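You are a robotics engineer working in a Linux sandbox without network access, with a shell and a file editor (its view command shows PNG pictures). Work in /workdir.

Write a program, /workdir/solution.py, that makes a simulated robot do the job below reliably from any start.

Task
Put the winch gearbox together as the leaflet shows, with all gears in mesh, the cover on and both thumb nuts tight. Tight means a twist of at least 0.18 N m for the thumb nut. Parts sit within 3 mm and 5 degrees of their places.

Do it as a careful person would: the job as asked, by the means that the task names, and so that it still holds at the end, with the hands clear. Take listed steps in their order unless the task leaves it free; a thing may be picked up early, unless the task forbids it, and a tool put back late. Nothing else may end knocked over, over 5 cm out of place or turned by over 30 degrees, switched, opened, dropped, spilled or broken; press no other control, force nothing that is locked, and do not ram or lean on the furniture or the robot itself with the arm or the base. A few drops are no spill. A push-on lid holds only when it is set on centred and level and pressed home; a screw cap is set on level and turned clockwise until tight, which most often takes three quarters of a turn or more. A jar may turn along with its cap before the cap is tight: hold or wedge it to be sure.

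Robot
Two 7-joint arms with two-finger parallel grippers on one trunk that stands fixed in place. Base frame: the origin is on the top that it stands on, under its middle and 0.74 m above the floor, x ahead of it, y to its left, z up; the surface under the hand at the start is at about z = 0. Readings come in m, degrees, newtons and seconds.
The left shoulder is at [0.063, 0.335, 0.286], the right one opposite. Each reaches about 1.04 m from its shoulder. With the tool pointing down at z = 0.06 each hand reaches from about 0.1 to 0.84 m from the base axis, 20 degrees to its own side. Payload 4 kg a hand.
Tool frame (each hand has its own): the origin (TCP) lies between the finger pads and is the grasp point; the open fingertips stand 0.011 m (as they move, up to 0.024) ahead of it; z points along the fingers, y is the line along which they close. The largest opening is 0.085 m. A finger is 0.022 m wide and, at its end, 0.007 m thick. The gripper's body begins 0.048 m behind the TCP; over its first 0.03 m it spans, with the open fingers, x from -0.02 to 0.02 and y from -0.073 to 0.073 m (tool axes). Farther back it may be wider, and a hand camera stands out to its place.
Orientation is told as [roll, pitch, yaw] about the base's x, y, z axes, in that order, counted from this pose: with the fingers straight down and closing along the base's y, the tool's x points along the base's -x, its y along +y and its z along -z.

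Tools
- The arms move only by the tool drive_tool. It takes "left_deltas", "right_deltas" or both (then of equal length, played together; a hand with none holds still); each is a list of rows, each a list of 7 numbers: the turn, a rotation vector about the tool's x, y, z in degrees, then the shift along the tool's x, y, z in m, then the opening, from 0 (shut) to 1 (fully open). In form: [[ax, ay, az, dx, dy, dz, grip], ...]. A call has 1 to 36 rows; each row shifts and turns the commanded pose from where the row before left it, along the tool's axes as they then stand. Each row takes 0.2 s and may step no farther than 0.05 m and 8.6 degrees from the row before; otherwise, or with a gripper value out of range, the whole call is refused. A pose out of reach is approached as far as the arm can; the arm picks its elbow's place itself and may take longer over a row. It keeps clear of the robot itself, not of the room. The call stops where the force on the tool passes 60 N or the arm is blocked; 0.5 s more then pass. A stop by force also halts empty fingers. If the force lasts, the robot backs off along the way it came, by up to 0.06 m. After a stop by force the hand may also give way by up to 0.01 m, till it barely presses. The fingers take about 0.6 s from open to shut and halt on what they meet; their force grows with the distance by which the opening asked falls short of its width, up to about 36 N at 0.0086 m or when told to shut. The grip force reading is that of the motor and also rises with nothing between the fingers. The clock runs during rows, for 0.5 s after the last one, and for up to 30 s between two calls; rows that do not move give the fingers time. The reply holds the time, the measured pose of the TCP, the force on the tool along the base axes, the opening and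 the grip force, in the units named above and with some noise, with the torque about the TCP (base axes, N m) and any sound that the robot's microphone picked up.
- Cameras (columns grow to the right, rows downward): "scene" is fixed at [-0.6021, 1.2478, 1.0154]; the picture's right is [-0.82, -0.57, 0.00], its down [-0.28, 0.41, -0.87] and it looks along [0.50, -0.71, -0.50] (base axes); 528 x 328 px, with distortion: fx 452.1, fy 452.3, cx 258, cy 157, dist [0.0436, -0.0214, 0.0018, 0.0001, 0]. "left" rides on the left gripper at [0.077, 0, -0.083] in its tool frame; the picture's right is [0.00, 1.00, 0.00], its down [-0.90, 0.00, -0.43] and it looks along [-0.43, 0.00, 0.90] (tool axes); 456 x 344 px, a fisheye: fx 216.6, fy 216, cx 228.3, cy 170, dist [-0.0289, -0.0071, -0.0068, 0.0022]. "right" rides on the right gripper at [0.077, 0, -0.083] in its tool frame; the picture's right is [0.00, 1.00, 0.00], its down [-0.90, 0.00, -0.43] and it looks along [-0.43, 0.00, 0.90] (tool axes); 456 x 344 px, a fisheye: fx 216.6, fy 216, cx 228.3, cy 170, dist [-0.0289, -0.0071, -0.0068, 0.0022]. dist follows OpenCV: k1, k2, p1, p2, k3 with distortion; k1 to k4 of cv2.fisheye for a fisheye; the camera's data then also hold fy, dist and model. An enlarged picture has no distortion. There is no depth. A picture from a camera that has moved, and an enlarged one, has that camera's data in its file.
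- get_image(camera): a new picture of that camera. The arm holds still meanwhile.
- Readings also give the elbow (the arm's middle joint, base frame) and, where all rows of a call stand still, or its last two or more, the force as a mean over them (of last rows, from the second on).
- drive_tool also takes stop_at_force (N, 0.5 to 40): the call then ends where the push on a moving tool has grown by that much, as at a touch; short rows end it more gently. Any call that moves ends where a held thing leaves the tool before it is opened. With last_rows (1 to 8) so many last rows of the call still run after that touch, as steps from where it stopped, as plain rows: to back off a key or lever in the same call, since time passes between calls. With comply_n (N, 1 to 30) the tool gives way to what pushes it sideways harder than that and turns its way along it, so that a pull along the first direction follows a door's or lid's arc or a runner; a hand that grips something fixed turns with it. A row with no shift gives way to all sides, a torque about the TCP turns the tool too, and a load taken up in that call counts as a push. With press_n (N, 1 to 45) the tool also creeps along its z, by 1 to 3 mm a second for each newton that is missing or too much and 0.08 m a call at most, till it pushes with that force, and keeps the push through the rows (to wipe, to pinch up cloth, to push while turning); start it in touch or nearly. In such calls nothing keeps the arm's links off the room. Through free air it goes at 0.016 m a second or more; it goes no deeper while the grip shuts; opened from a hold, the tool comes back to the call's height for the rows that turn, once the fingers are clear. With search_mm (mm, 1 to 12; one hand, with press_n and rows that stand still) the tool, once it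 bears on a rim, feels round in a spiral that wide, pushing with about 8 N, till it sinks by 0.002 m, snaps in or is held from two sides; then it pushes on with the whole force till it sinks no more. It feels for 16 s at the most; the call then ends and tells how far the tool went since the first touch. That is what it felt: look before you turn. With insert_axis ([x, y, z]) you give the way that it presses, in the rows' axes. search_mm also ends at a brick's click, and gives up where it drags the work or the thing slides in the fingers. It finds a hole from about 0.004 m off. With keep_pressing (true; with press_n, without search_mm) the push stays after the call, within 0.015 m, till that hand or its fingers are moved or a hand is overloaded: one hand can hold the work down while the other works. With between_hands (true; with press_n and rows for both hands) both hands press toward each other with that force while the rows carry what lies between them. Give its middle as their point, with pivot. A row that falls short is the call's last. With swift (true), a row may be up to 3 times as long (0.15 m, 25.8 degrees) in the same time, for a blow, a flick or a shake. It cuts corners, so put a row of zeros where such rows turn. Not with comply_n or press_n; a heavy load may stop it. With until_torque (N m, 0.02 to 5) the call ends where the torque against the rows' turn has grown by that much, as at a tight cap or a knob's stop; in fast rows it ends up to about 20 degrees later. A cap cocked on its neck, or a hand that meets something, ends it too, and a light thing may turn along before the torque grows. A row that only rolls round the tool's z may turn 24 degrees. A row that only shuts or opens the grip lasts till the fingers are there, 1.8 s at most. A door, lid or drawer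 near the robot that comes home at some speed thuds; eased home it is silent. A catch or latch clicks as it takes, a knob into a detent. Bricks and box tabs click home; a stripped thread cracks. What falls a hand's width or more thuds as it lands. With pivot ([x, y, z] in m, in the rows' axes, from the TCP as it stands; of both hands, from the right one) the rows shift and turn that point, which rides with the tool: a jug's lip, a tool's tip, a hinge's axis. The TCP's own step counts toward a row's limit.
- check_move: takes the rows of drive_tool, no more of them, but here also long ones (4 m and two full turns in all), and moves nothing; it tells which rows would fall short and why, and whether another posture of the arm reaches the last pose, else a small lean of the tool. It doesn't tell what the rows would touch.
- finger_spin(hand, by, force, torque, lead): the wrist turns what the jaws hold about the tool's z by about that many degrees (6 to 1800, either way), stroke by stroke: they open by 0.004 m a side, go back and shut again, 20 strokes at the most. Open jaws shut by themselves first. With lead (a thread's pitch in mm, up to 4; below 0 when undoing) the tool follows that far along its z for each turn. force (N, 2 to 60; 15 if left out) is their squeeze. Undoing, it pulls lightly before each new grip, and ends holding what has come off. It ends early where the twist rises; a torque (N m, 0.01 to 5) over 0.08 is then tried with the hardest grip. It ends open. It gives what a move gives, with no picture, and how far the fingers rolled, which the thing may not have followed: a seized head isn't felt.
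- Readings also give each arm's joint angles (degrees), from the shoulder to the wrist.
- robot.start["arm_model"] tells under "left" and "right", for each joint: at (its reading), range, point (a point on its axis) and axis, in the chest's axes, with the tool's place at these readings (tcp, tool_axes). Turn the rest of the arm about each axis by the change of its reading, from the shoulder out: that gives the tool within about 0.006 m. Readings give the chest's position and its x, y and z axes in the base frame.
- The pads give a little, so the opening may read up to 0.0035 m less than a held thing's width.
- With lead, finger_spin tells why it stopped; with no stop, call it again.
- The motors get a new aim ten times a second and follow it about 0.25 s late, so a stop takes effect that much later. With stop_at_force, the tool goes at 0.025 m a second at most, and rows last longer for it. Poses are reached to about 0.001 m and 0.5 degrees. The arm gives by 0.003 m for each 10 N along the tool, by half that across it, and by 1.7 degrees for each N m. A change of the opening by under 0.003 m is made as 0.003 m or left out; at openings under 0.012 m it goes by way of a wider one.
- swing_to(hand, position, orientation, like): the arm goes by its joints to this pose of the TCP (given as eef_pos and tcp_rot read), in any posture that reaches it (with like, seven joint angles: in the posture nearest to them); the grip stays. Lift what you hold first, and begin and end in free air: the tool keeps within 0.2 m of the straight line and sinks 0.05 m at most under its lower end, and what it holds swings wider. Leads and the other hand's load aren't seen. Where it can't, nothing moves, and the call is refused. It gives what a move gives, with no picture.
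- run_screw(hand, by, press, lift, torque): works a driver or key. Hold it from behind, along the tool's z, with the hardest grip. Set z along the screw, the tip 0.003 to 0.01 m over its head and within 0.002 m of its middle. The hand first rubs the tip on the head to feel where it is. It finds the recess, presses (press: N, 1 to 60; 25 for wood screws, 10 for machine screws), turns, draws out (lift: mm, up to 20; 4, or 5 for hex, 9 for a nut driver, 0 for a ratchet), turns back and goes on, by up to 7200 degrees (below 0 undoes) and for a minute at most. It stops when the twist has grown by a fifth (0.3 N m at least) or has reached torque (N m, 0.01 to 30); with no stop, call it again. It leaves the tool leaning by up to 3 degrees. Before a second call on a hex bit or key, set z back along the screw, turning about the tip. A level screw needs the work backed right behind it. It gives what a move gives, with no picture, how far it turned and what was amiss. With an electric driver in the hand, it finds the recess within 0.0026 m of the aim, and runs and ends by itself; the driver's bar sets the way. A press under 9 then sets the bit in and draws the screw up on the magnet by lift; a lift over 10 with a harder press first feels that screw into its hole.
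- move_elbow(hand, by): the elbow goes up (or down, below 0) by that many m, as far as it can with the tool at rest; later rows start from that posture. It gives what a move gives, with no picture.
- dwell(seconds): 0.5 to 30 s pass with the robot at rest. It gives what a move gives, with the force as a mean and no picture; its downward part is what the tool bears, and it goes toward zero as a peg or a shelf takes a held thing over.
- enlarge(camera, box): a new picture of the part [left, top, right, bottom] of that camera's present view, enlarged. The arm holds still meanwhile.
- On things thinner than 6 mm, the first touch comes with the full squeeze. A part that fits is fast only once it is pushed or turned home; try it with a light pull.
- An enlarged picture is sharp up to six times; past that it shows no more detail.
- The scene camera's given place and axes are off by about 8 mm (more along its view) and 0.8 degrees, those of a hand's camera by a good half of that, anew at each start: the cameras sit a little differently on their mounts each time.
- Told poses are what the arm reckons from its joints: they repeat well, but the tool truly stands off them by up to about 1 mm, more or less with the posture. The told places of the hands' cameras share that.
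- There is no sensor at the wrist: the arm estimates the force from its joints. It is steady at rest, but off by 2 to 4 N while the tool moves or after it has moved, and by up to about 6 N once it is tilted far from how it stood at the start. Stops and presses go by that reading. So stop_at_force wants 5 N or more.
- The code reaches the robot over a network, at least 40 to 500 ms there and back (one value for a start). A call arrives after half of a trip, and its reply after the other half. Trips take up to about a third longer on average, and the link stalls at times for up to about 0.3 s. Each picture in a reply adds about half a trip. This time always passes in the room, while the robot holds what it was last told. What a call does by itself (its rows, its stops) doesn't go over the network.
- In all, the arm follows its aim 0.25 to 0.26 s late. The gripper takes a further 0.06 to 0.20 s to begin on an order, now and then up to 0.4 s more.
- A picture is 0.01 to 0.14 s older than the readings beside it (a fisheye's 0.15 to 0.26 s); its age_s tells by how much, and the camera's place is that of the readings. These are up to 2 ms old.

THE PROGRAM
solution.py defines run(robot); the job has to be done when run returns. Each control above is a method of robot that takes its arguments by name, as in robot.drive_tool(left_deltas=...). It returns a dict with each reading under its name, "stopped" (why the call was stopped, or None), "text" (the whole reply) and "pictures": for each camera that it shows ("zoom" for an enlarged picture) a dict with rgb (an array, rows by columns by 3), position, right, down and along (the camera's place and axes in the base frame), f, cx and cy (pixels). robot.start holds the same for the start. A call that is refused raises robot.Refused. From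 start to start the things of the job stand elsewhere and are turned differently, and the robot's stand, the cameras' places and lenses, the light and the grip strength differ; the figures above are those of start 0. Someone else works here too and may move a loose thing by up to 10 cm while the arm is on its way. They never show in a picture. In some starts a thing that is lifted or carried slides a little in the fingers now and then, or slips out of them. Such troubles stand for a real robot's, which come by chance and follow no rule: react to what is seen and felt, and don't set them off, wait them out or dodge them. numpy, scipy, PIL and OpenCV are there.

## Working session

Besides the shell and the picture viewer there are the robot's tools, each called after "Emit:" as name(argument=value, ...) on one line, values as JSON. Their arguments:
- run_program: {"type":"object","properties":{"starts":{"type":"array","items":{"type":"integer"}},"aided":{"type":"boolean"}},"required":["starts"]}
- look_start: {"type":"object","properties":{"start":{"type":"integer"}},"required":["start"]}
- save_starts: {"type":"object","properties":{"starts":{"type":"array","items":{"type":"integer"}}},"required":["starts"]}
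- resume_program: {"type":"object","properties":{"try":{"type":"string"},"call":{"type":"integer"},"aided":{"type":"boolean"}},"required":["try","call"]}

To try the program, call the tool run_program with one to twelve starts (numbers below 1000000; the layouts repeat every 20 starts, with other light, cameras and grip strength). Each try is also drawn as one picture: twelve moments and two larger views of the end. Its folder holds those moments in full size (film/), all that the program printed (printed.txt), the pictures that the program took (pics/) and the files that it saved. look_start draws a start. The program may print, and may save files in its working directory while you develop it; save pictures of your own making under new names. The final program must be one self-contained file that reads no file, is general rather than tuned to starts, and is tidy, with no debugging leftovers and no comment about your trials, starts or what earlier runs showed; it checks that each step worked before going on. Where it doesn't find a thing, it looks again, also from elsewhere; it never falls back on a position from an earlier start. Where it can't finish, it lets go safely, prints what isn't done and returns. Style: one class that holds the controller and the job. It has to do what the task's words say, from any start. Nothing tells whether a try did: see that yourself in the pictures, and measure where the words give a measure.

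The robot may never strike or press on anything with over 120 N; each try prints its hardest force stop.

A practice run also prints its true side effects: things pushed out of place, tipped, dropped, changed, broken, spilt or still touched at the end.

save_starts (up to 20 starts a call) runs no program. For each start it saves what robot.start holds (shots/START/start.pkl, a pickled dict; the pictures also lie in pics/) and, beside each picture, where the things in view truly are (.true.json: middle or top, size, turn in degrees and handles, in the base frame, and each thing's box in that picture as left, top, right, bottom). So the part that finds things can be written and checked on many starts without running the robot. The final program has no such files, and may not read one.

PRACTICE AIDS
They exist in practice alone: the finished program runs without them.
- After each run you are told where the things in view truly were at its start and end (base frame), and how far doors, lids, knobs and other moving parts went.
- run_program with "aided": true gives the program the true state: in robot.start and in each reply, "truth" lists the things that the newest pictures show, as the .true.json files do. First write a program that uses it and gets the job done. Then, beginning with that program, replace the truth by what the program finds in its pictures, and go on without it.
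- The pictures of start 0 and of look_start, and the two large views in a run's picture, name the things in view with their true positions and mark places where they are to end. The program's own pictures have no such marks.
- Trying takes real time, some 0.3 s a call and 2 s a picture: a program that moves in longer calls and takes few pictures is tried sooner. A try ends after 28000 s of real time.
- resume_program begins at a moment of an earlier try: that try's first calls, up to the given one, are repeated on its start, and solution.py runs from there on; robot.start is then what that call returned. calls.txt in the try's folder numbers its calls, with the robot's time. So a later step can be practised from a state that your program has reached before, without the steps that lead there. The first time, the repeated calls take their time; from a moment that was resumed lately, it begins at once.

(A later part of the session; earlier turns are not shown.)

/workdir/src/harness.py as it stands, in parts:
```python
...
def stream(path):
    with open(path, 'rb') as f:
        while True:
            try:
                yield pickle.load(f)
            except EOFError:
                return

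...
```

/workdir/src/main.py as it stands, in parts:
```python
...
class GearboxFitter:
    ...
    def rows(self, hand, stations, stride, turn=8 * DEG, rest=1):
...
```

```bash
cd /workdir/runs; for s in 40 42 43 55 56 57 58 48; do echo "== $s"; awk '/> tighten/{f=1} /> fit_in/{f=0} f' 019_start$s/log.txt | grep -v "check_case\|inspect left\|inspect right\|< inspect\|let_go\|stop_at_force" | sed -e "s/- drive_ . 10 {'until_torque': 0.25}/S/" -e "s/; the commanded.*//" -e "s/- finger . 0 {'by': 60, 'lead': 1.0, 'torque': 0.3}/FS/" -e "s/stopped in row \([0-9]*\) (.* hand): the torque grew by the amount asked/TQ row \1/" -e "s/stopped: the twist at the wrist rose to the torque asked for/ROSE/" | awk '{ if ($4=="S") printf "S%s ", ($0 ~ /TQ/ ? "(TQ" $NF ")" : ""); else if ($4=="FS") {match($0,/rolled: [0-9.-]+/); r=substr($0,RSTART+8,RLENGTH-8); match($0,/strokes: [0-9]+/); printf "FS(%s,%s%s) ", r, substr($0,RSTART+9,RLENGTH-9), ($0 ~ /ROSE/ ? " ROSE" : "")} else if ($4=="best") print "\n   ",$3, substr($0,index($0,"nut"),120); else if ($5=="tighten") printf "\nTIGHTEN %s",$3; }'; echo; done 2>&1 | cut -c1-200
```

```text
== 40

TIGHTEN 2283
    2318 nut [0.3410 0.0278 0.0825 h-0.1 t1.7] s0.88 TRUE d[-0.8, 0.7, 1.0] dyaw -11.1 tilt 0
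S S S S S S S S S S S S(TQ2) FS(2.0,2 ROSE) 
    4075 nut [0.3399 0.0263 0.0769 h-0.3 t3.8] s0.70 TRUE d[-1.8, -0.3, 1.4] dyaw 3.7 tilt 0

TIGHTEN 4861
    4897 nut [0.3423 -0.1265 0.0831 h-0.0 t1.4] s0.84 TRUE d[0.5, 0.6, 1.6] dyaw 12.0 tilt 0
S S S S S S S S S S(TQ6) FS(11.0,2 ROSE) 
    6302 nut [0.3440 -0.1268 0.0765 h-0.0 t1.1] s0.80 TRUE d[1.9, -0.7, 1.0] dyaw 26.0 tilt 0

== 42

TIGHTEN 2412
    2449 nut [0.3413 0.0276 0.0830 h-0.2 t3.4] s0.83 TRUE d[-0.4, 0.3, 1.5] dyaw 131.8 tilt 0
S S S S S S S S S S(TQ9) FS(1.0,2 ROSE) 
    4035 nut [0.3409 0.0258 0.0771 h-0.3 t3.1] s0.73 TRUE d[-0.9, -0.8, 1.6] dyaw 146.7 tilt 0

TIGHTEN 4399
    4407 nut [0.3402 -0.1267 0.0825 h0.1 t1.2] s0.82 TRUE d[-1.7, 0.4, 1.0] dyaw -149.9 tilt 0
S S S S S S S S S S(TQ2) FS(2.0,2 ROSE) 
    5803 nut [0.3410 -0.1269 0.0771 h-0.1 t1.3] s0.76 TRUE d[-0.1, 0.2, 1.6] dyaw -130.1 tilt 0

== 43

TIGHTEN 2448
    2488 nut [0.3416 0.0272 0.0827 h0.2 t4.0] s0.79 TRUE d[-0.0, -0.1, 1.1] dyaw -124.8 tilt 0
S S S S S S S S S S S(TQ2) FS(1.0,2 ROSE) 
    4050 nut [0.3412 0.0257 0.0764 h-0.0 t1.4] s0.71 TRUE d[-0.7, -1.2, 0.9] dyaw -109.0 tilt 0

TIGHTEN 4422
    4427 nut [0.3391 -0.1273 0.0825 h-0.2 t3.8] s0.81 TRUE d[-2.5, -0.0, 1.0] dyaw 61.8 tilt 0
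S S S S S S S(TQ6) FS(60.0,1) FS(60.0,1) FS(60.0,1) 
    5615 nut [0.3391 -0.1266 0.0776 h-0.2 t0.6] s0.86 TRUE d[-1.8, 0.4, 0.1] dyaw -4.2 tilt 0
S S(TQ10) FS(60.0,2) FS(2.0,2 ROSE) 
    6157 nut [0.3390 -0.1280 0.0765 h-0.1 t1.1] s0.79 TRUE d[-2.0, -0.8, 1.0] dyaw 80.9 tilt 0

== 55

TIGHTEN 2275
    2281 nut [0.3419 -0.0719 0.0820 h-0.1 t1.7] s0.83 TRUE d[0.1, 1.2, 0.5] dyaw -173.1 tilt 0
S S S S S S S S S S(TQ2) FS(1.0,2 ROSE) 
    3734 nut [0.3430 -0.0714 0.0758 h-0.5 t1.5] s0.80 TRUE d[0.9, 1.7, 0.3] dyaw -157.5 tilt 0

TIGHTEN 3916
    3922 nut [0.3418 -0.2252 0.0824 h-0.1 t3.3] s0.80 TRUE d[0.2, 1.8, 0.8] dyaw 2.9 tilt 0
S S S S S S S S S S S(TQ2) FS(2.0,2 ROSE) 
    5449 nut [0.3425 -0.2251 0.0764 h-0.1 t1.3] s0.77 TRUE d[0.4, 1.1, 0.9] dyaw 22.9 tilt 0

== 56

TIGHTEN 2456
    2504 nut [0.2921 -0.0714 0.0824 h-0.3 t2.1] s0.85 TRUE d[0.3, 1.4, 0.9] dyaw -133.3 tilt 0
S S S S S S S S S S(TQ2) FS(12.0,2 ROSE) 
    3937 nut [0.2905 -0.0730 0.0758 h-0.2 t1.3] s0.88 TRUE d[-1.4, 0.2, 0.3] dyaw -122.2 tilt 0

TIGHTEN 4296
    4327 nut [0.2924 -0.2248 0.0818 h-0.4 t1.6] s0.82 TRUE d[0.5, 2.0, 0.3] dyaw -130.4 tilt 0
S S S S S S S S S S(TQ2) FS(2.0,2 ROSE) 
    5755 nut [0.2908 -0.2267 0.0767 h-0.3 t4.2] s0.79 TRUE d[-0.9, -0.3, 1.2] dyaw -116.3 tilt 0

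== 57

TIGHTEN 2180
    2232 nut [0.3416 0.0281 0.0827 h0.2 t2.5] s0.88 TRUE d[-0.1, 0.9, 1.2] dyaw -116.8 tilt 0
S S S S S S S S S S(TQ2) FS(11.0,2 ROSE) 
    3614 nut [0.3417 0.0265 0.0769 h0.1 t3.2] s0.73 TRUE d[-0.1, -0.1, 1.4] dyaw -103.9 tilt 0

TIGHTEN 3852
    3857 nut [0.3414 -0.1284 0.0829 h0.2 t3.7] s0.79 TRUE d[-0.2, -1.1, 1.4] dyaw -166.8 tilt 0
S S S S S S S S S S(TQ5) FS(11.0,2 ROSE) 
    5146 nut [0.3421 -0.1288 0.0769 h0.1 t1.9] s0.72 TRUE d[0.1, -1.5, 1.4] dyaw -151.9 tilt 0

== 58

TIGHTEN 3087
    3095 nut [0.2922 -0.2782 0.0825 h179.9 t2.7] s0.86 TRUE d[0.6, -1.1, 1.0] dyaw -174.1 tilt 0
S S S S S S(TQ10) FS(60.0,1) FS(60.0,1) FS(60.0,1) 
    4267 nut [0.2931 -0.2774 0.0778 h179.9 t1.2] s0.83 TRUE d[1.1, -0.5, 0.3] dyaw -0.1 tilt 0
S(TQ2) FS(60.0,1) FS(60.0,1) FS(60.0,1) 
    4636 nut [0.2931 -0.2774 0.0771 h179.9 t1.3] s0.83 TRUE d[1.2, -0.6, 0.6] dyaw -150.1 tilt 0
S S(TQ3) FS(60.0,1) FS(11.0,2 ROSE) 
    5206 nut [0.2929 -0.2792 0.0766 h180.0 t1.2] s0.81 TRUE d[1.0, -2.1, 1.1] dyaw -158.0 tilt 0

TIGHTEN 6351
    6391 nut [0.2913 -0.1213 0.0831 h180.0 t3.2] s0.75 TRUE d[-0.4, 1.4, 1.6] dyaw -87.0 tilt 0
S S S S(TQ3) FS(60.0,1) FS(60.0,1) FS(60.0,1) 
    7165 nut [0.2926 -0.1216 0.0808 h-179.9 t0.5] s0.77 TRUE d[0.5, 1.4, 1.3] dyaw 137.1 tilt 0
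S S S S S(TQ10) FS(60.0,2) FS(2.0,2 ROSE) 
    8169 nut [0.2906 -0.1228 0.0768 h-179.8 t0.6] s0.85 TRUE d[-1.3, 0.2, 1.3] dyaw -70.8 tilt 0

== 48

TIGHTEN 4170
    4212 nut [0.3404 0.0285 0.0825 h-0.2 t3.8] s0.76 TRUE d[-1.2, 1.2, 0.9] dyaw 172.8 tilt 0
S(TQ5) FS(60.0,1) FS(60.0,1) FS(60.0,1) 
    4563 nut [0.3424 0.0276 0.0820 h-0.2 t1.1] s0.84 TRUE d[0.3, 0.5, 0.5] dyaw 104.8 tilt 0
S S(TQ3) FS(60.0,1) FS(60.0,1) FS(60.0,1) 
    5116 nut [0.3423 0.0278 0.0805 h-0.2 t1.1] s0.83 TRUE d[0.2, 0.7, 1.0] dyaw -149.2 tilt 0
S S(TQ2) FS(60.0,1) FS(60.0,1) FS(60.0,1) 
    5629 nut [0.3420 0.0279 0.0796 h-0.1 t0.9] s0.83 TRUE d[-0.1, 0.8, 1.1] dyaw -62.1 tilt 0
S(TQ2) FS(60.0,1) FS(60.0,1) FS(60.0,1) 
```

```bash
cd /workdir/src; cat > v1.py <<'E'
from tp import *
for run in sys.argv[1:]:
    print('==',run); on=False
    for n,(name,kw,r) in enumerate(stream('/workdir/runs/%s/tape.pkl'%run)):
        if 'until_torque' in kw and not on: on=n
        if name=='enlarge' and on:
            print(n,'   nuts',[(t['centre'][2],t['yaw']) for t in r['truth'] if t['name']=='thumb nut' and t['centre'][2]>0.07], [(t['yaw']) for t in r['truth'] if t['name']=='winch gear case'])
        if on and name in('drive_tool','finger_spin'):
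            h=kw.get('hand') or ('left' if 'left_deltas' in kw else 'right'); rows=kw.get(h+'_deltas',[[0]*7])
            print(n,name[:5],len(rows),'rz%.0f'%rows[-1][2],'g%.2f'%rows[-1][6],'yaw',r[h+'_tcp_rot'][2],'T',r[h+'_torque'],'F',r[h+'_wrist_force'],'gap',r[h+'_finger_gap'],r[h+'_gripper_force'],'j7',r[h+'_joint angles'][6],(r['stopped'] or '')[:22],r.get('fingers rolled',''))
E
python3 v1.py 019_start48 | head -60; python3 v1.py 019_start57 | head -48
```

```text
== 019_start48
453 drive 10 rz24 g0.28 yaw 141.0 T [0.1, 0.17, 0.21] F [0.8, 0.2, 0.2] gap 0.0269 17.6 j7 -24.7 stopped in row 5 (left 
454 drive 12 rz-10 g0.43 yaw -106.8 T [0.21, 0.06, 0.18] F [-0.2, -0.5, 0.7] gap 0.036 0.0 j7 -114.5  
455 drive 3 rz0 g0.43 yaw -107.6 T [0.23, 0.11, 0.13] F [-0.3, -0.2, 1.2] gap 0.036 0.0 j7 -114.1  
456 finge 1 rz0 g0.00 yaw -167.3 T [-0.04, 0.29, 0.0] F [0.3, 0.0, 0.3] gap 0.0408 0.1 j7 -62.7  60.0
457 finge 1 rz0 g0.00 yaw 132.4 T [0.27, 0.08, 0.08] F [-0.2, -0.3, -1.0] gap 0.0408 0.1 j7 -12.3  60.0
458 finge 1 rz0 g0.00 yaw 72.4 T [0.26, 0.09, 0.03] F [-0.1, -0.2, 0.8] gap 0.0408 0.1 j7 37.2  60.0
459 drive 1 rz0 g0.43 yaw 72.4 T [0.29, 0.08, 0.04] F [-0.2, -0.4, 0.8] gap 0.036 0.0 j7 37.2  
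460 drive 7 rz0 g0.43 yaw 72.4 T [0.14, 0.07, 0.0] F [0.2, 0.1, -0.1] gap 0.036 0.1 j7 39.9  
461    nuts [(0.089, -105.0)] [-90.0]
462    nuts [(0.089, -105.0)] [-90.0]
463 drive 27 rz0 g0.43 yaw -107.1 T [0.15, -0.23, 0.14] F [-1.0, -0.7, 0.5] gap 0.036 0.0 j7 -112.9  
464 drive 13 rz0 g0.43 yaw -107.1 T [0.13, -0.26, 0.18] F [-1.0, -0.4, 0.9] gap 0.036 0.0 j7 -112.2  
465 drive 1 rz0 g0.28 yaw -106.7 T [0.12, -0.15, 0.18] F [-0.8, -0.1, 0.9] gap 0.0269 18.3 j7 -112.5  
466 drive 10 rz24 g0.28 yaw 12.9 T [0.09, 0.14, -0.03] F [-1.3, 1.3, 2.4] gap 0.0269 17.5 j7 66.8  
467 drive 12 rz-22 g0.43 yaw -106.7 T [0.07, -0.04, 0.03] F [-1.2, 0.1, 0.5] gap 0.036 0.2 j7 -69.1  
468 drive 3 rz0 g0.43 yaw -106.8 T [0.15, 0.0, 0.01] F [-1.0, 0.2, 0.5] gap 0.036 0.0 j7 -68.3  
469 drive 1 rz0 g0.28 yaw -106.8 T [0.15, -0.04, -0.01] F [-3.2, 1.6, 1.5] gap 0.0269 17.5 j7 -68.4  
470 drive 10 rz24 g0.28 yaw -160.0 T [0.02, 0.06, 0.31] F [-0.8, -0.1, -0.1] gap 0.0269 15.0 j7 -39.6 stopped in row 3 (left 
471 drive 12 rz-5 g0.43 yaw -106.8 T [0.12, 0.07, 0.01] F [0.1, 0.4, -0.4] gap 0.036 0.0 j7 -82.5  
472 drive 3 rz0 g0.43 yaw -106.9 T [0.17, 0.17, 0.0] F [0.2, 0.3, -0.3] gap 0.036 0.0 j7 -83.3  
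473 finge 1 rz0 g0.00 yaw -166.9 T [0.29, 0.31, 0.13] F [0.8, -0.1, 0.5] gap 0.0392 0.0 j7 -40.9  60.0
474 finge 1 rz0 g0.00 yaw 133.0 T [0.06, 0.12, -0.03] F [-0.4, 0.8, -0.1] gap 0.0392 0.1 j7 2.4  60.0
475 finge 1 rz0 g0.00 yaw 72.9 T [-0.02, 0.08, 0.18] F [-0.2, 0.6, 0.3] gap 0.0392 0.0 j7 46.9  60.0
476 drive 1 rz0 g0.43 yaw 72.9 T [-0.04, 0.08, 0.18] F [-0.2, 0.7, 0.2] gap 0.0365 0.0 j7 46.9  
477 drive 7 rz0 g0.43 yaw 72.9 T [-0.04, 0.12, 0.13] F [0.2, 0.3, -1.5] gap 0.0365 0.0 j7 48.6  
478    nuts [(0.087, 149.0)] [-90.0]
479    nuts [(0.087, 149.0)] [-90.0]
480 drive 29 rz0 g0.43 yaw -107.0 T [0.05, 0.03, 0.21] F [-0.3, 0.3, 0.9] gap 0.0365 0.0 j7 -103.6  
481 drive 13 rz0 g0.43 yaw -107.0 T [-0.03, 0.17, 0.24] F [-0.6, 0.0, 0.6] gap 0.0365 0.0 j7 -102.4  
482 drive 1 rz0 g0.28 yaw -107.1 T [-0.02, 0.17, 0.29] F [-1.9, -2.1, 0.1] gap 0.0259 17.8 j7 -102.3  
483 drive 10 rz24 g0.28 yaw 12.6 T [0.14, -0.16, 0.18] F [-3.6, -1.2, 2.3] gap 0.0259 17.9 j7 67.8  
484 drive 12 rz-22 g0.43 yaw -106.5 T [-0.17, -0.03, -0.01] F [-0.3, 1.5, 0.5] gap 0.0365 0.1 j7 -69.4  
485 drive 3 rz0 g0.43 yaw -107.0 T [-0.04, 0.04, -0.03] F [0.0, 0.8, 1.2] gap 0.0365 0.0 j7 -68.9  
486 drive 1 rz0 g0.28 yaw -107.1 T [-0.1, -0.01, -0.05] F [-0.2, 1.2, 1.5] gap 0.0259 17.7 j7 -69.1  
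487 drive 10 rz24 g0.28 yaw -131.0 T [-0.01, 0.05, 0.05] F [-1.2, 0.4, 2.0] gap 0.0259 16.2 j7 -55.9 stopped in row 2 (left 
488 drive 12 rz-2 g0.43 yaw -106.6 T [-0.03, -0.1, 0.01] F [-1.3, 0.7, 1.7] gap 0.0365 0.0 j7 -76.7  
489 finge 1 rz0 g0.00 yaw -166.7 T [0.0, 0.07, 0.19] F [-0.9, 1.4, 0.9] gap 0.0403 0.0 j7 -35.6  60.0
490 finge 1 rz0 g0.00 yaw 133.2 T [-0.04, -0.12, 0.2] F [-0.4, 0.4, 0.1] gap 0.0403 0.1 j7 6.5  60.0
491 finge 1 rz0 g0.00 yaw 73.2 T [0.16, 0.0, 0.01] F [0.0, 0.1, -1.2] gap 0.0397 0.1 j7 49.4  60.0
492 drive 1 rz0 g0.43 yaw 73.2 T [0.17, 0.0, 0.01] F [0.0, 0.0, -1.1] gap 0.0368 0.1 j7 49.4  
493 drive 7 rz0 g0.43 yaw 73.2 T [0.12, 0.25, 0.0] F [0.3, 0.1, 0.5] gap 0.0368 0.1 j7 50.8  
494    nuts [(0.086, 62.0)] [-90.0]
495    nuts [(0.086, 62.0)] [-90.0]
496 drive 27 rz0 g0.43 yaw -106.8 T [-0.02, -0.01, -0.08] F [-1.1, 0.1, 1.0] gap 0.0368 0.0 j7 -101.1  
497 drive 13 rz0 g0.43 yaw -106.8 T [-0.03, -0.03, -0.03] F [-1.1, 0.4, 0.3] gap 0.0368 0.0 j7 -99.9  
498 drive 1 rz0 g0.28 yaw -106.8 T [0.07, -0.15, 0.0] F [-1.8, 0.3, 2.5] gap 0.0264 17.9 j7 -100.6  
499 drive 10 rz24 g0.28 yaw -127.0 T [0.27, 0.27, 0.06] F [1.8, -0.5, 0.4] gap 0.0264 17.4 j7 -90.4 stopped in row 2 (left 
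500 drive 12 rz-2 g0.43 yaw -107.0 T [-0.06, 0.02, 0.12] F [-0.7, 0.3, 0.3] gap 0.0365 0.1 j7 -106.6  
501 drive 3 rz0 g0.43 yaw -107.1 T [0.12, -0.09, 0.13] F [-1.1, 0.0, 0.4] gap 0.0365 0.0 j7 -105.7  
502 finge 1 rz0 g0.00 yaw -167.0 T [0.25, -0.11, 0.2] F [-0.9, -0.7, 0.0] gap 0.0408 0.1 j7 -57.3  60.0
503 finge 1 rz0 g0.00 yaw 133.3 T [0.17, 0.18, -0.11] F [0.6, 0.2, 0.1] gap 0.0408 0.2 j7 -9.5  60.0
504 finge 1 rz0 g0.00 yaw 73.2 T [-0.05, 0.09, 0.19] F [-0.7, -0.1, 0.8] gap 0.0408 0.1 j7 38.7  60.0
505 drive 1 rz0 g0.43 yaw 73.2 T [-0.03, 0.09, 0.19] F [-0.8, -0.2, 0.8] gap 0.036 0.0 j7 38.7  
506 drive 7 rz0 g0.43 yaw 73.2 T [0.05, -0.07, -0.02] F [0.0, 0.0, -0.3] gap 0.036 0.1 j7 41.4  
507 drive 20 rz0 g0.43 yaw -179.9 T [0.33, 0.09, 0.01] F [0.3, -1.3, 1.0] gap 0.036 0.0 j7 36.9  
== 019_start57
277 drive 10 rz24 g0.28 yaw 12.3 T [0.25, -0.03, -0.12] F [-0.8, -3.8, 3.2] gap 0.0259 17.7 j7 67.6  
278 drive 12 rz-22 g0.43 yaw -107.5 T [0.24, 0.15, -0.16] F [0.8, -1.4, 1.8] gap 0.0364 0.1 j7 -67.2  
279 drive 3 rz0 g0.43 yaw -107.8 T [-0.06, 0.1, -0.08] F [0.8, -0.1, 1.4] gap 0.0364 0.0 j7 -67.0  
280 drive 1 rz0 g0.28 yaw -107.8 T [-0.1, 0.11, -0.05] F [3.2, -1.6, 2.0] gap 0.0259 17.5 j7 -66.9  
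281 drive 10 rz24 g0.28 yaw 12.1 T [0.25, 0.09, -0.05] F [-0.7, -4.8, 0.9] gap 0.0259 16.8 j7 59.9  
282 drive 12 rz-22 g0.43 yaw -107.7 T [0.25, -0.04, -0.06] F [-0.5, -0.8, 1.4] gap 0.0364 0.0 j7 -61.7  
283 drive 3 rz0 g0.43 yaw -107.3 T [0.42, -0.12, -0.08] F [-0.2, -2.2, 1.4] gap 0.0364 0.0 j7 -61.6  
284 drive 1 rz0 g0.28 yaw -107.3 T [0.34, -0.19, -0.12] F [0.8, -3.8, 2.9] gap 0.0259 17.1 j7 -61.6  
285 drive 10 rz24 g0.28 yaw 12.3 T [0.29, -0.13, -0.09] F [-3.1, -4.7, 3.0] gap 0.0259 17.5 j7 64.8  
286 drive 12 rz-22 g0.43 yaw -107.3 T [0.37, 0.09, -0.11] F [0.1, -1.2, 2.1] gap 0.0364 0.1 j7 -67.4  
287 drive 1 rz0 g0.28 yaw -107.4 T [0.3, -0.17, -0.14] F [2.8, -2.0, 1.9] gap 0.0259 17.8 j7 -67.7  
288 drive 10 rz24 g0.28 yaw 12.5 T [0.14, 0.05, -0.05] F [-1.8, -4.0, 1.9] gap 0.0259 17.9 j7 59.4  
289 drive 12 rz-22 g0.43 yaw -107.6 T [0.19, -0.24, -0.11] F [-1.3, -1.2, 1.3] gap 0.0364 0.0 j7 -61.9  
290 drive 3 rz0 g0.43 yaw -107.7 T [0.08, -0.18, -0.17] F [-0.8, -0.7, 0.5] gap 0.0364 0.1 j7 -61.9  
291 drive 1 rz0 g0.28 yaw -107.6 T [0.1, -0.01, -0.16] F [3.5, -1.5, 0.1] gap 0.0259 17.6 j7 -61.9  
292 drive 10 rz24 g0.28 yaw 12.4 T [0.26, 0.04, -0.07] F [-3.3, -2.9, 2.3] gap 0.0259 16.9 j7 63.5  
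293 drive 12 rz-22 g0.43 yaw -107.6 T [0.27, 0.06, 0.0] F [-0.3, -1.5, -0.3] gap 0.0364 0.0 j7 -67.8  
294 drive 3 rz0 g0.43 yaw -107.9 T [0.39, 0.02, -0.09] F [-0.3, -1.8, 0.6] gap 0.0364 0.1 j7 -67.7  
295 drive 1 rz0 g0.28 yaw -107.8 T [0.23, 0.02, -0.02] F [0.6, -0.6, 1.1] gap 0.0259 17.4 j7 -68.1  
296 drive 10 rz24 g0.28 yaw 12.2 T [0.29, 0.09, -0.17] F [-2.0, -4.5, 3.3] gap 0.0259 17.5 j7 70.0  
297 drive 12 rz-22 g0.43 yaw -107.6 T [0.16, -0.02, -0.07] F [0.3, -0.4, 0.4] gap 0.0364 0.0 j7 -67.2  
298 drive 1 rz0 g0.28 yaw -107.5 T [0.12, -0.13, -0.04] F [2.0, -1.8, 1.5] gap 0.0259 17.2 j7 -67.4  
299 drive 10 rz24 g0.28 yaw 12.3 T [0.12, -0.16, -0.14] F [-2.3, -4.4, 0.9] gap 0.0259 17.4 j7 59.4  
300 drive 12 rz-22 g0.43 yaw -107.5 T [0.25, -0.24, -0.12] F [-1.2, -0.9, 1.2] gap 0.0364 0.0 j7 -62.1  
301 drive 3 rz0 g0.43 yaw -107.5 T [0.21, 0.0, -0.03] F [-0.1, -0.7, 0.5] gap 0.0364 0.1 j7 -61.5  
302 drive 1 rz0 g0.28 yaw -107.6 T [0.11, -0.07, -0.04] F [1.2, -2.2, 0.8] gap 0.0259 17.4 j7 -61.5  
303 drive 10 rz24 g0.28 yaw 12.2 T [0.04, 0.01, -0.11] F [-4.2, -4.5, 2.0] gap 0.0259 17.5 j7 64.0  
304 drive 12 rz-22 g0.43 yaw -107.6 T [0.29, 0.19, -0.01] F [1.5, -1.1, 1.2] gap 0.0364 0.0 j7 -69.3  
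305 drive 3 rz0 g0.43 yaw -107.6 T [0.26, 0.24, -0.09] F [1.7, -1.2, 1.8] gap 0.0364 0.0 j7 -69.8  
306 drive 1 rz0 g0.28 yaw -107.6 T [0.19, 0.11, -0.09] F [1.5, -1.1, 2.3] gap 0.0259 18.1 j7 -69.8  
307 drive 10 rz24 g0.28 yaw 12.0 T [0.0, 0.19, 0.04] F [-3.3, -0.8, 1.0] gap 0.0259 17.4 j7 69.6  
308 drive 12 rz-22 g0.43 yaw -107.0 T [0.39, 0.03, -0.09] F [0.3, -2.3, 1.1] gap 0.0364 0.0 j7 -67.7  
309 drive 3 rz0 g0.43 yaw -108.1 T [0.41, -0.07, -0.09] F [0.1, -1.5, 0.2] gap 0.0364 0.0 j7 -67.1  
310 drive 1 rz0 g0.28 yaw -108.0 T [0.49, -0.04, -0.07] F [2.3, -4.5, 0.2] gap 0.0259 17.2 j7 -67.0  
311 drive 10 rz24 g0.28 yaw -120.1 T [0.25, 0.1, -0.01] F [1.9, -0.6, 0.9] gap 0.0263 15.3 j7 -60.2 stopped in row 2 (left 
312 drive 12 rz-1 g0.43 yaw -107.7 T [0.3, -0.17, -0.13] F [-0.8, -1.4, 0.6] gap 0.036 0.1 j7 -71.0  
313 drive 3 rz0 g0.43 yaw -107.7 T [0.35, -0.11, -0.08] F [-0.3, -0.9, 0.8] gap 0.036 0.0 j7 -71.3  
314 finge 1 rz0 g0.00 yaw -121.5 T [0.3, -0.04, -0.03] F [0.1, -1.3, 1.7] gap 0.0403 0.0 j7 -60.0 the twist at the wrist 11.0
315 drive 1 rz0 g0.43 yaw -121.5 T [0.3, -0.05, -0.04] F [0.0, -1.3, 2.0] gap 0.0364 0.1 j7 -60.0  
316 drive 7 rz0 g0.43 yaw -121.5 T [0.26, 0.08, -0.18] F [0.8, -1.0, -0.2] gap 0.0364 0.0 j7 -64.4  
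317    nuts [(0.083, 104.0)] [-90.0]
318    nuts [(0.083, 104.0)] [-90.0]
319 drive 18 rz0 g0.43 yaw -179.9 T [0.46, 0.05, -0.11] F [0.5, -1.8, 1.2] gap 0.0364 0.0 j7 -6.8  
321 drive 15 rz0 g0.40 yaw -172.9 T [0.35, -0.16, -0.02] F [-1.4, -2.4, -0.7] gap 0.0349 0.1 j7 -47.2  
322    nuts [(0.083, 104.0)] [-90.0]
323 drive 15 rz0 g0.40 yaw -72.7 T [0.29, 0.13, -0.04] F [0.8, -1.6, -1.3] gap 0.0349 0.1 j7 46.2  
324    nuts [(0.083, 104.0)] [-90.0]Exception ignored on flushing sys.stdout:
BrokenPipeError: [Errno 32] Broken pipe
```

```bash
cd /workdir/runs; awk '/> fit_in cover/{f=1} f' 019_start50/log.txt | grep -v "loose .* s0.[12]" | cut -c1-200 | head -90
```

```text
 180  350.7 1668 > fit_in cover
 180  350.7 1668  > examine right cover[0.3521 -0.3842 0.0149 h107.7 t0.4] s0.81
 184  360.2 1694   best examine cover [0.3518 -0.3834 0.0122 h107.9 t0.8] s0.77 TRUE d[-0.1, 1.8, 0.1] dyaw -0.1 tilt 0
 184  360.2 1694  < examine True
 184  360.2 1694  > pick_up right cover[0.3519 -0.3835 0.0120 h107.9 t0.0] s0.77
 184  360.2 1694   > choose right <4644> cover[0.3519 -0.3835 0.0120 h107.9 t0.0] s0.77
 185  360.2 1698   < choose opt c0.0 [0.3519 -0.3835 0.0555 az17.9 t0.0]
 187  364.5 1708   best pick_up cover [0.3515 -0.3831 0.0125 h107.6 t0.0] s0.71 TRUE d[-0.5, 1.9, 0.4] dyaw -0.4 tilt 0
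 188  368.8 1719   - drive_ r 14 {'stop_at_force': 8} [0.3526, -0.3838, 0.0556] F [0.8, -3.1, 1.9] gap 0.0592 0.1  
 189  370.7 1738   - drive_ r 1  [0.3524, -0.3836, 0.0559] F [0.8, -1.9, 0.9] gap 0.044 39.9  
 193  373.9 1771   best in_hand cover [0.3505 -0.3818 0.1074 h107.8 t0.6] s0.53 TRUE d[-0.6, 2.4, 0.3] dyaw -0.2 tilt 0
 193  373.9 1771   hold [-1.1 -2.3 43. ] lean [-0.7 -0.2] h 89.9
 193  373.9 1771  < pick_up True
 193  373.9 1771  > insert cover
 193  373.9 1771   > choose right <36>
 194  373.9 1774   < choose opt c0.0 [0.3427 -0.1506 0.0999 az-0.3 t0.7]
 194  373.9 1774   > come_over cover 0.0000
 198  378.9 1797    best in_hand cover [0.3414 -0.1479 0.0996 h89.7 t0.6] s0.49 TRUE d[-0.8, 3.1, 0.5] dyaw -0.3 tilt 0
 198  378.9 1799    best in_hand cover [0.3415 -0.1478 0.0987 h141.9 t0.6] s0.50 TRUE d[-0.3, 3.1, -0.4] dyaw 51.9 tilt 0
 198  378.9 1799    hold [-1.3 -2.1 43.7] lean [-0.4  0.5] h 142.0
 199  378.9 1809    best check_case case [0.3418 -0.1476 0.0120 h-0.3 t0.0] s0.59 TRUE d[-0.2, 2.4, -10.0] dyaw 89.7 tilt 0
 199  378.9 1809   < come_over True
 203  385.4 1832   best in_hand cover [0.3404 -0.1480 0.0808 h92.4 t0.6] s0.45 TRUE d[0.5, 2.1, -0.3] dyaw 55.4 tilt 1
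 203  385.4 1833   best in_hand cover [0.3403 -0.1465 0.0807 h-142.2 t1.9] s0.51 TRUE d[0.2, 4.1, -0.4] dyaw 0.8 tilt 1
 203  385.4 1833   hold [-3.1 -1.3 43.6] lean [-1.2 -0.9] h -89.5
 204  385.4 1842   best check_case case [0.3420 -0.1472 0.0120 h-0.5 t0.0] s0.63 TRUE d[-0.0, 2.8, -10.0] dyaw 89.5 tilt 0
 208  391.9 1866   best in_hand cover [0.3433 -0.1468 0.0823 h-91.2 t1.1] s0.50 TRUE d[-1.5, 2.9, 1.2] dyaw -0.2 tilt 2
 208  391.9 1868   best in_hand cover [0.3433 -0.1468 0.0823 h-91.2 t1.1] s0.50 TRUE d[-1.5, 2.9, 1.2] dyaw -0.2 tilt 2
 208  391.9 1868   hold [-1.8 -1.8 42.8] lean [-0.6 -0.8] h -90.1
 209  391.9 1881   best check_case case [0.3417 -0.1476 0.0120 h-0.3 t0.0] s0.52 TRUE d[-0.3, 2.4, -10.0] dyaw 89.7 tilt 0
 213  397.6 1901   best in_hand cover [0.3425 -0.1475 0.0811 h-90.4 t0.3] s0.50 TRUE d[-0.6, 2.4, 1.0] dyaw -0.4 tilt 1
 213  397.6 1901   hold [-1.3 -1.9 42.9] lean [-0.4 -0.7] h -90.2
 214  397.6 1907   best check_case case [0.3418 -0.1474 0.0120 h-0.3 t0.0] s0.55 TRUE d[-0.2, 2.6, -10.0] dyaw 89.7 tilt 0
 215  404.2 1938   - drive_ r 17 {'stop_at_force': 10} [0.3433, -0.1496, 0.1005] F [0.7, -1.6, -3.6] gap 0.044 39.6 stopped in row 16 (right hand): the force on the tool changed by as much as was aske
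 215  404.2 1938   > let_go right 0.0510
 217  408.2 1970  > seated right cover
 217  408.2 1970   > inspect right cover
 218  408.2 1973    best check_case case [0.3417 -0.1478 0.0120 h-0.4 t0.0] s0.41 TRUE d[-0.3, 2.2, -10.0] dyaw 89.6 tilt 0
 220  410.6 1984    best check_case case [0.3417 -0.1475 0.0120 h-0.3 t0.0] s0.40 TRUE d[-0.3, 2.5, -10.0] dyaw 89.7 tilt 0
 222  414.9 2001    best check_case case [0.3416 -0.1481 0.0120 h-0.2 t0.0] s0.44 TRUE d[-0.4, 1.9, -10.0] dyaw 89.8 tilt 0
 222  414.9 2001  < seated False
 222  414.9 2001  > survey
 243  439.6 2122   > find_case (. .)
 243  439.6 2124   < find_case True
 243  439.6 2129   case [0.3437 -0.1485 0.0120 h-0.2 t0.0] board [0.3135 -0.1508 0.0000 h-0.3 t0.0]
 243  439.6 2129   loose cover[0.3422 -0.1418 0.0124 h89.8 t3.9] s0.39 TRUE d[-0.9, 8.5, -44.8] dyaw -0.2 tilt 0
 243  439.6 2129   loose nut[0.2153 -0.4355 0.0130 h-1.0 t7.6] s0.84 TRUE d[-0.4, 0.5, 0.5] dyaw -179.0 tilt 0
 243  439.6 2129   loose nut[0.1693 0.0236 -0.0002 h-0.4 t12.7] s0.40 TRUE d[1.7, 6.0, -4.9] dyaw 78.6 tilt 54
 243  439.6 2130  > examine left cover[0.3422 -0.1418 0.0124 h89.8 t3.9] s0.39
 247  457.8 2188   best examine cover [0.3539 -0.1474 0.0334 h86.1 t18.9] s0.39 TRUE d[6.5, 1.9, -24.6] dyaw -3.9 tilt 0
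 247  457.8 2189   best examine cover [0.3470 -0.1524 0.0479 az103.8 t19.9] s0.46 TRUE d[9.6, -5.8, -42.0] dyaw -85.8 tilt 0
 247  457.8 2189  < examine True
 247  457.8 2189  > pick_up left cover[0.3470 -0.1524 0.0479 az103.8 t19.9] s0.46
 247  457.8 2189   > choose left <1620> cover[0.3470 -0.1524 0.0479 az103.8 t19.9] s0.46
 247  457.8 2190  < pick_up False
 248  466.7 2217  > examine right cover[0.3470 -0.1524 0.0479 az103.8 t19.9] s0.46
 252  474.5 2249   best examine cover [0.3504 -0.1546 0.0328 h80.7 t18.6] s0.33 TRUE d[4.0, -1.5, -25.2] dyaw -9.3 tilt 0
 252  474.5 2251   best examine cover [0.3443 -0.1464 0.0599 az97.5 t15.8] s0.39 TRUE d[6.9, 4.1, -30.4] dyaw 6.5 tilt 0
 252  474.5 2251  < examine False
 252  474.5 2251  > survey
 273  503.3 2360   > find_case (. .)
 273  503.3 2362   < find_case True
 273  503.3 2366   case [0.3413 -0.1537 0.0120 h-0.5 t0.0] board [0.3135 -0.1508 0.0000 h-0.3 t0.0]
 273  503.3 2366   loose cover[0.3427 -0.1722 0.0112 h91.8 t4.6] s0.47 TRUE d[-0.7, -22.0, -46.0] dyaw 1.8 tilt 0
 273  503.3 2366   loose nut[0.2145 -0.4352 0.0121 h-0.0 t5.9] s0.89 TRUE d[-1.1, 0.5, -0.5] dyaw -178.0 tilt 0
 273  503.3 2366   loose nut[0.1729 0.0141 0.0009 h0.4 t29.1] s0.45 TRUE d[2.2, -1.5, -4.6] dyaw 79.4 tilt 54
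 273  503.3 2366  > examine right cover[0.3427 -0.1722 0.0112 h91.8 t4.6] s0.47
 277  517.5 2411   best examine cover [0.3503 -0.1553 0.0331 h86.4 t19.1] s0.35 TRUE d[4.2, -1.5, -25.0] dyaw -3.6 tilt 0
 277  517.5 2413   best examine cover [0.3458 -0.1514 0.0504 az97.7 t19.4] s0.39 TRUE d[7.1, -6.0, -39.6] dyaw 64.1 tilt 0
 277  517.5 2413  < examine False
 277  517.5 2413  > survey
 298  545.0 2518   > find_case (. .)
 298  545.0 2519   < find_case True
 298  545.0 2523   case [0.3412 -0.1539 0.0120 h-0.4 t0.0] board [0.3135 -0.1508 0.0000 h-0.3 t0.0]
 298  545.0 2523   loose cover[0.3387 -0.1734 0.0080 h76.4 t1.8] s0.53 TRUE d[-3.4, -23.9, -49.1] dyaw -13.6 tilt 0
 298  545.0 2523   loose nut[0.2145 -0.4352 0.0121 h0.0 t5.3] s0.87 TRUE d[-1.1, 0.4, -0.4] dyaw -178.0 tilt 0
 298  545.0 2523   loose nut[0.1723 0.0134 0.0009 h-0.4 t30.9] s0.46 TRUE d[1.5, -1.8, -4.7] dyaw 78.6 tilt 54
 298  545.0 2523   loose nut[0.0392 -0.1198 0.0009 h0.4 t31.6] s0.32 TRUE d[-124.1, -137.3, -4.7] dyaw 79.4 tilt 54
 298  545.0 2524  > examine right cover[0.3387 -0.1734 0.0080 h76.4 t1.8] s0.53
 302  559.5 2568   best examine cover [0.3510 -0.1551 0.0282 h80.3 t15.8] s0.31 TRUE d[5.2, -2.4, -29.6] dyaw -9.7 tilt 0
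 302  559.5 2570   best examine cover [0.3459 -0.1508 0.0501 az57.1 t17.5] s0.36 TRUE d[8.1, -3.7, -40.0] dyaw -37.6 tilt 0
 302  559.5 2570  < examine False
 302  559.5 2570  > survey
 304  568.8 2594   - swing_ r 0 {'position': [0.33, -0.53, 0.33], 'orientation': [0, 0, 180], 'like': [-13, 4, 25, 98, 0, 78, 38]} [0.3302, -0.5298, 0.3298] F [-0.2, -2.4, -1.1] gap 0.0512 0.0  [-22  
 324  589.4 2684   > find_case (. .)
 324  589.4 2686   < find_case True
 324  589.4 2692   case [0.3439 -0.1488 0.0120 h-0.2 t0.0] board [0.3135 -0.1508 0.0000 h-0.3 t0.0]
 324  589.4 2692   loose cover[0.3423 -0.1418 0.0113 h90.0 t3.5] s0.40 TRUE d[-0.6, 8.7, -45.8] dyaw 0.0 tilt 0
 324  589.4 2692   loose nut[0.2154 -0.4359 0.0130 h-0.9 t7.9] s0.81 TRUE d[-0.3, 0.1, 0.5] dyaw -178.9 tilt 0
 324  589.4 2692   loose nut[0.1696 0.0162 0.0008 h-0.2 t24.9] s0.40 TRUE d[2.5, -3.0, -4.4] dyaw 78.8 tilt 54
```

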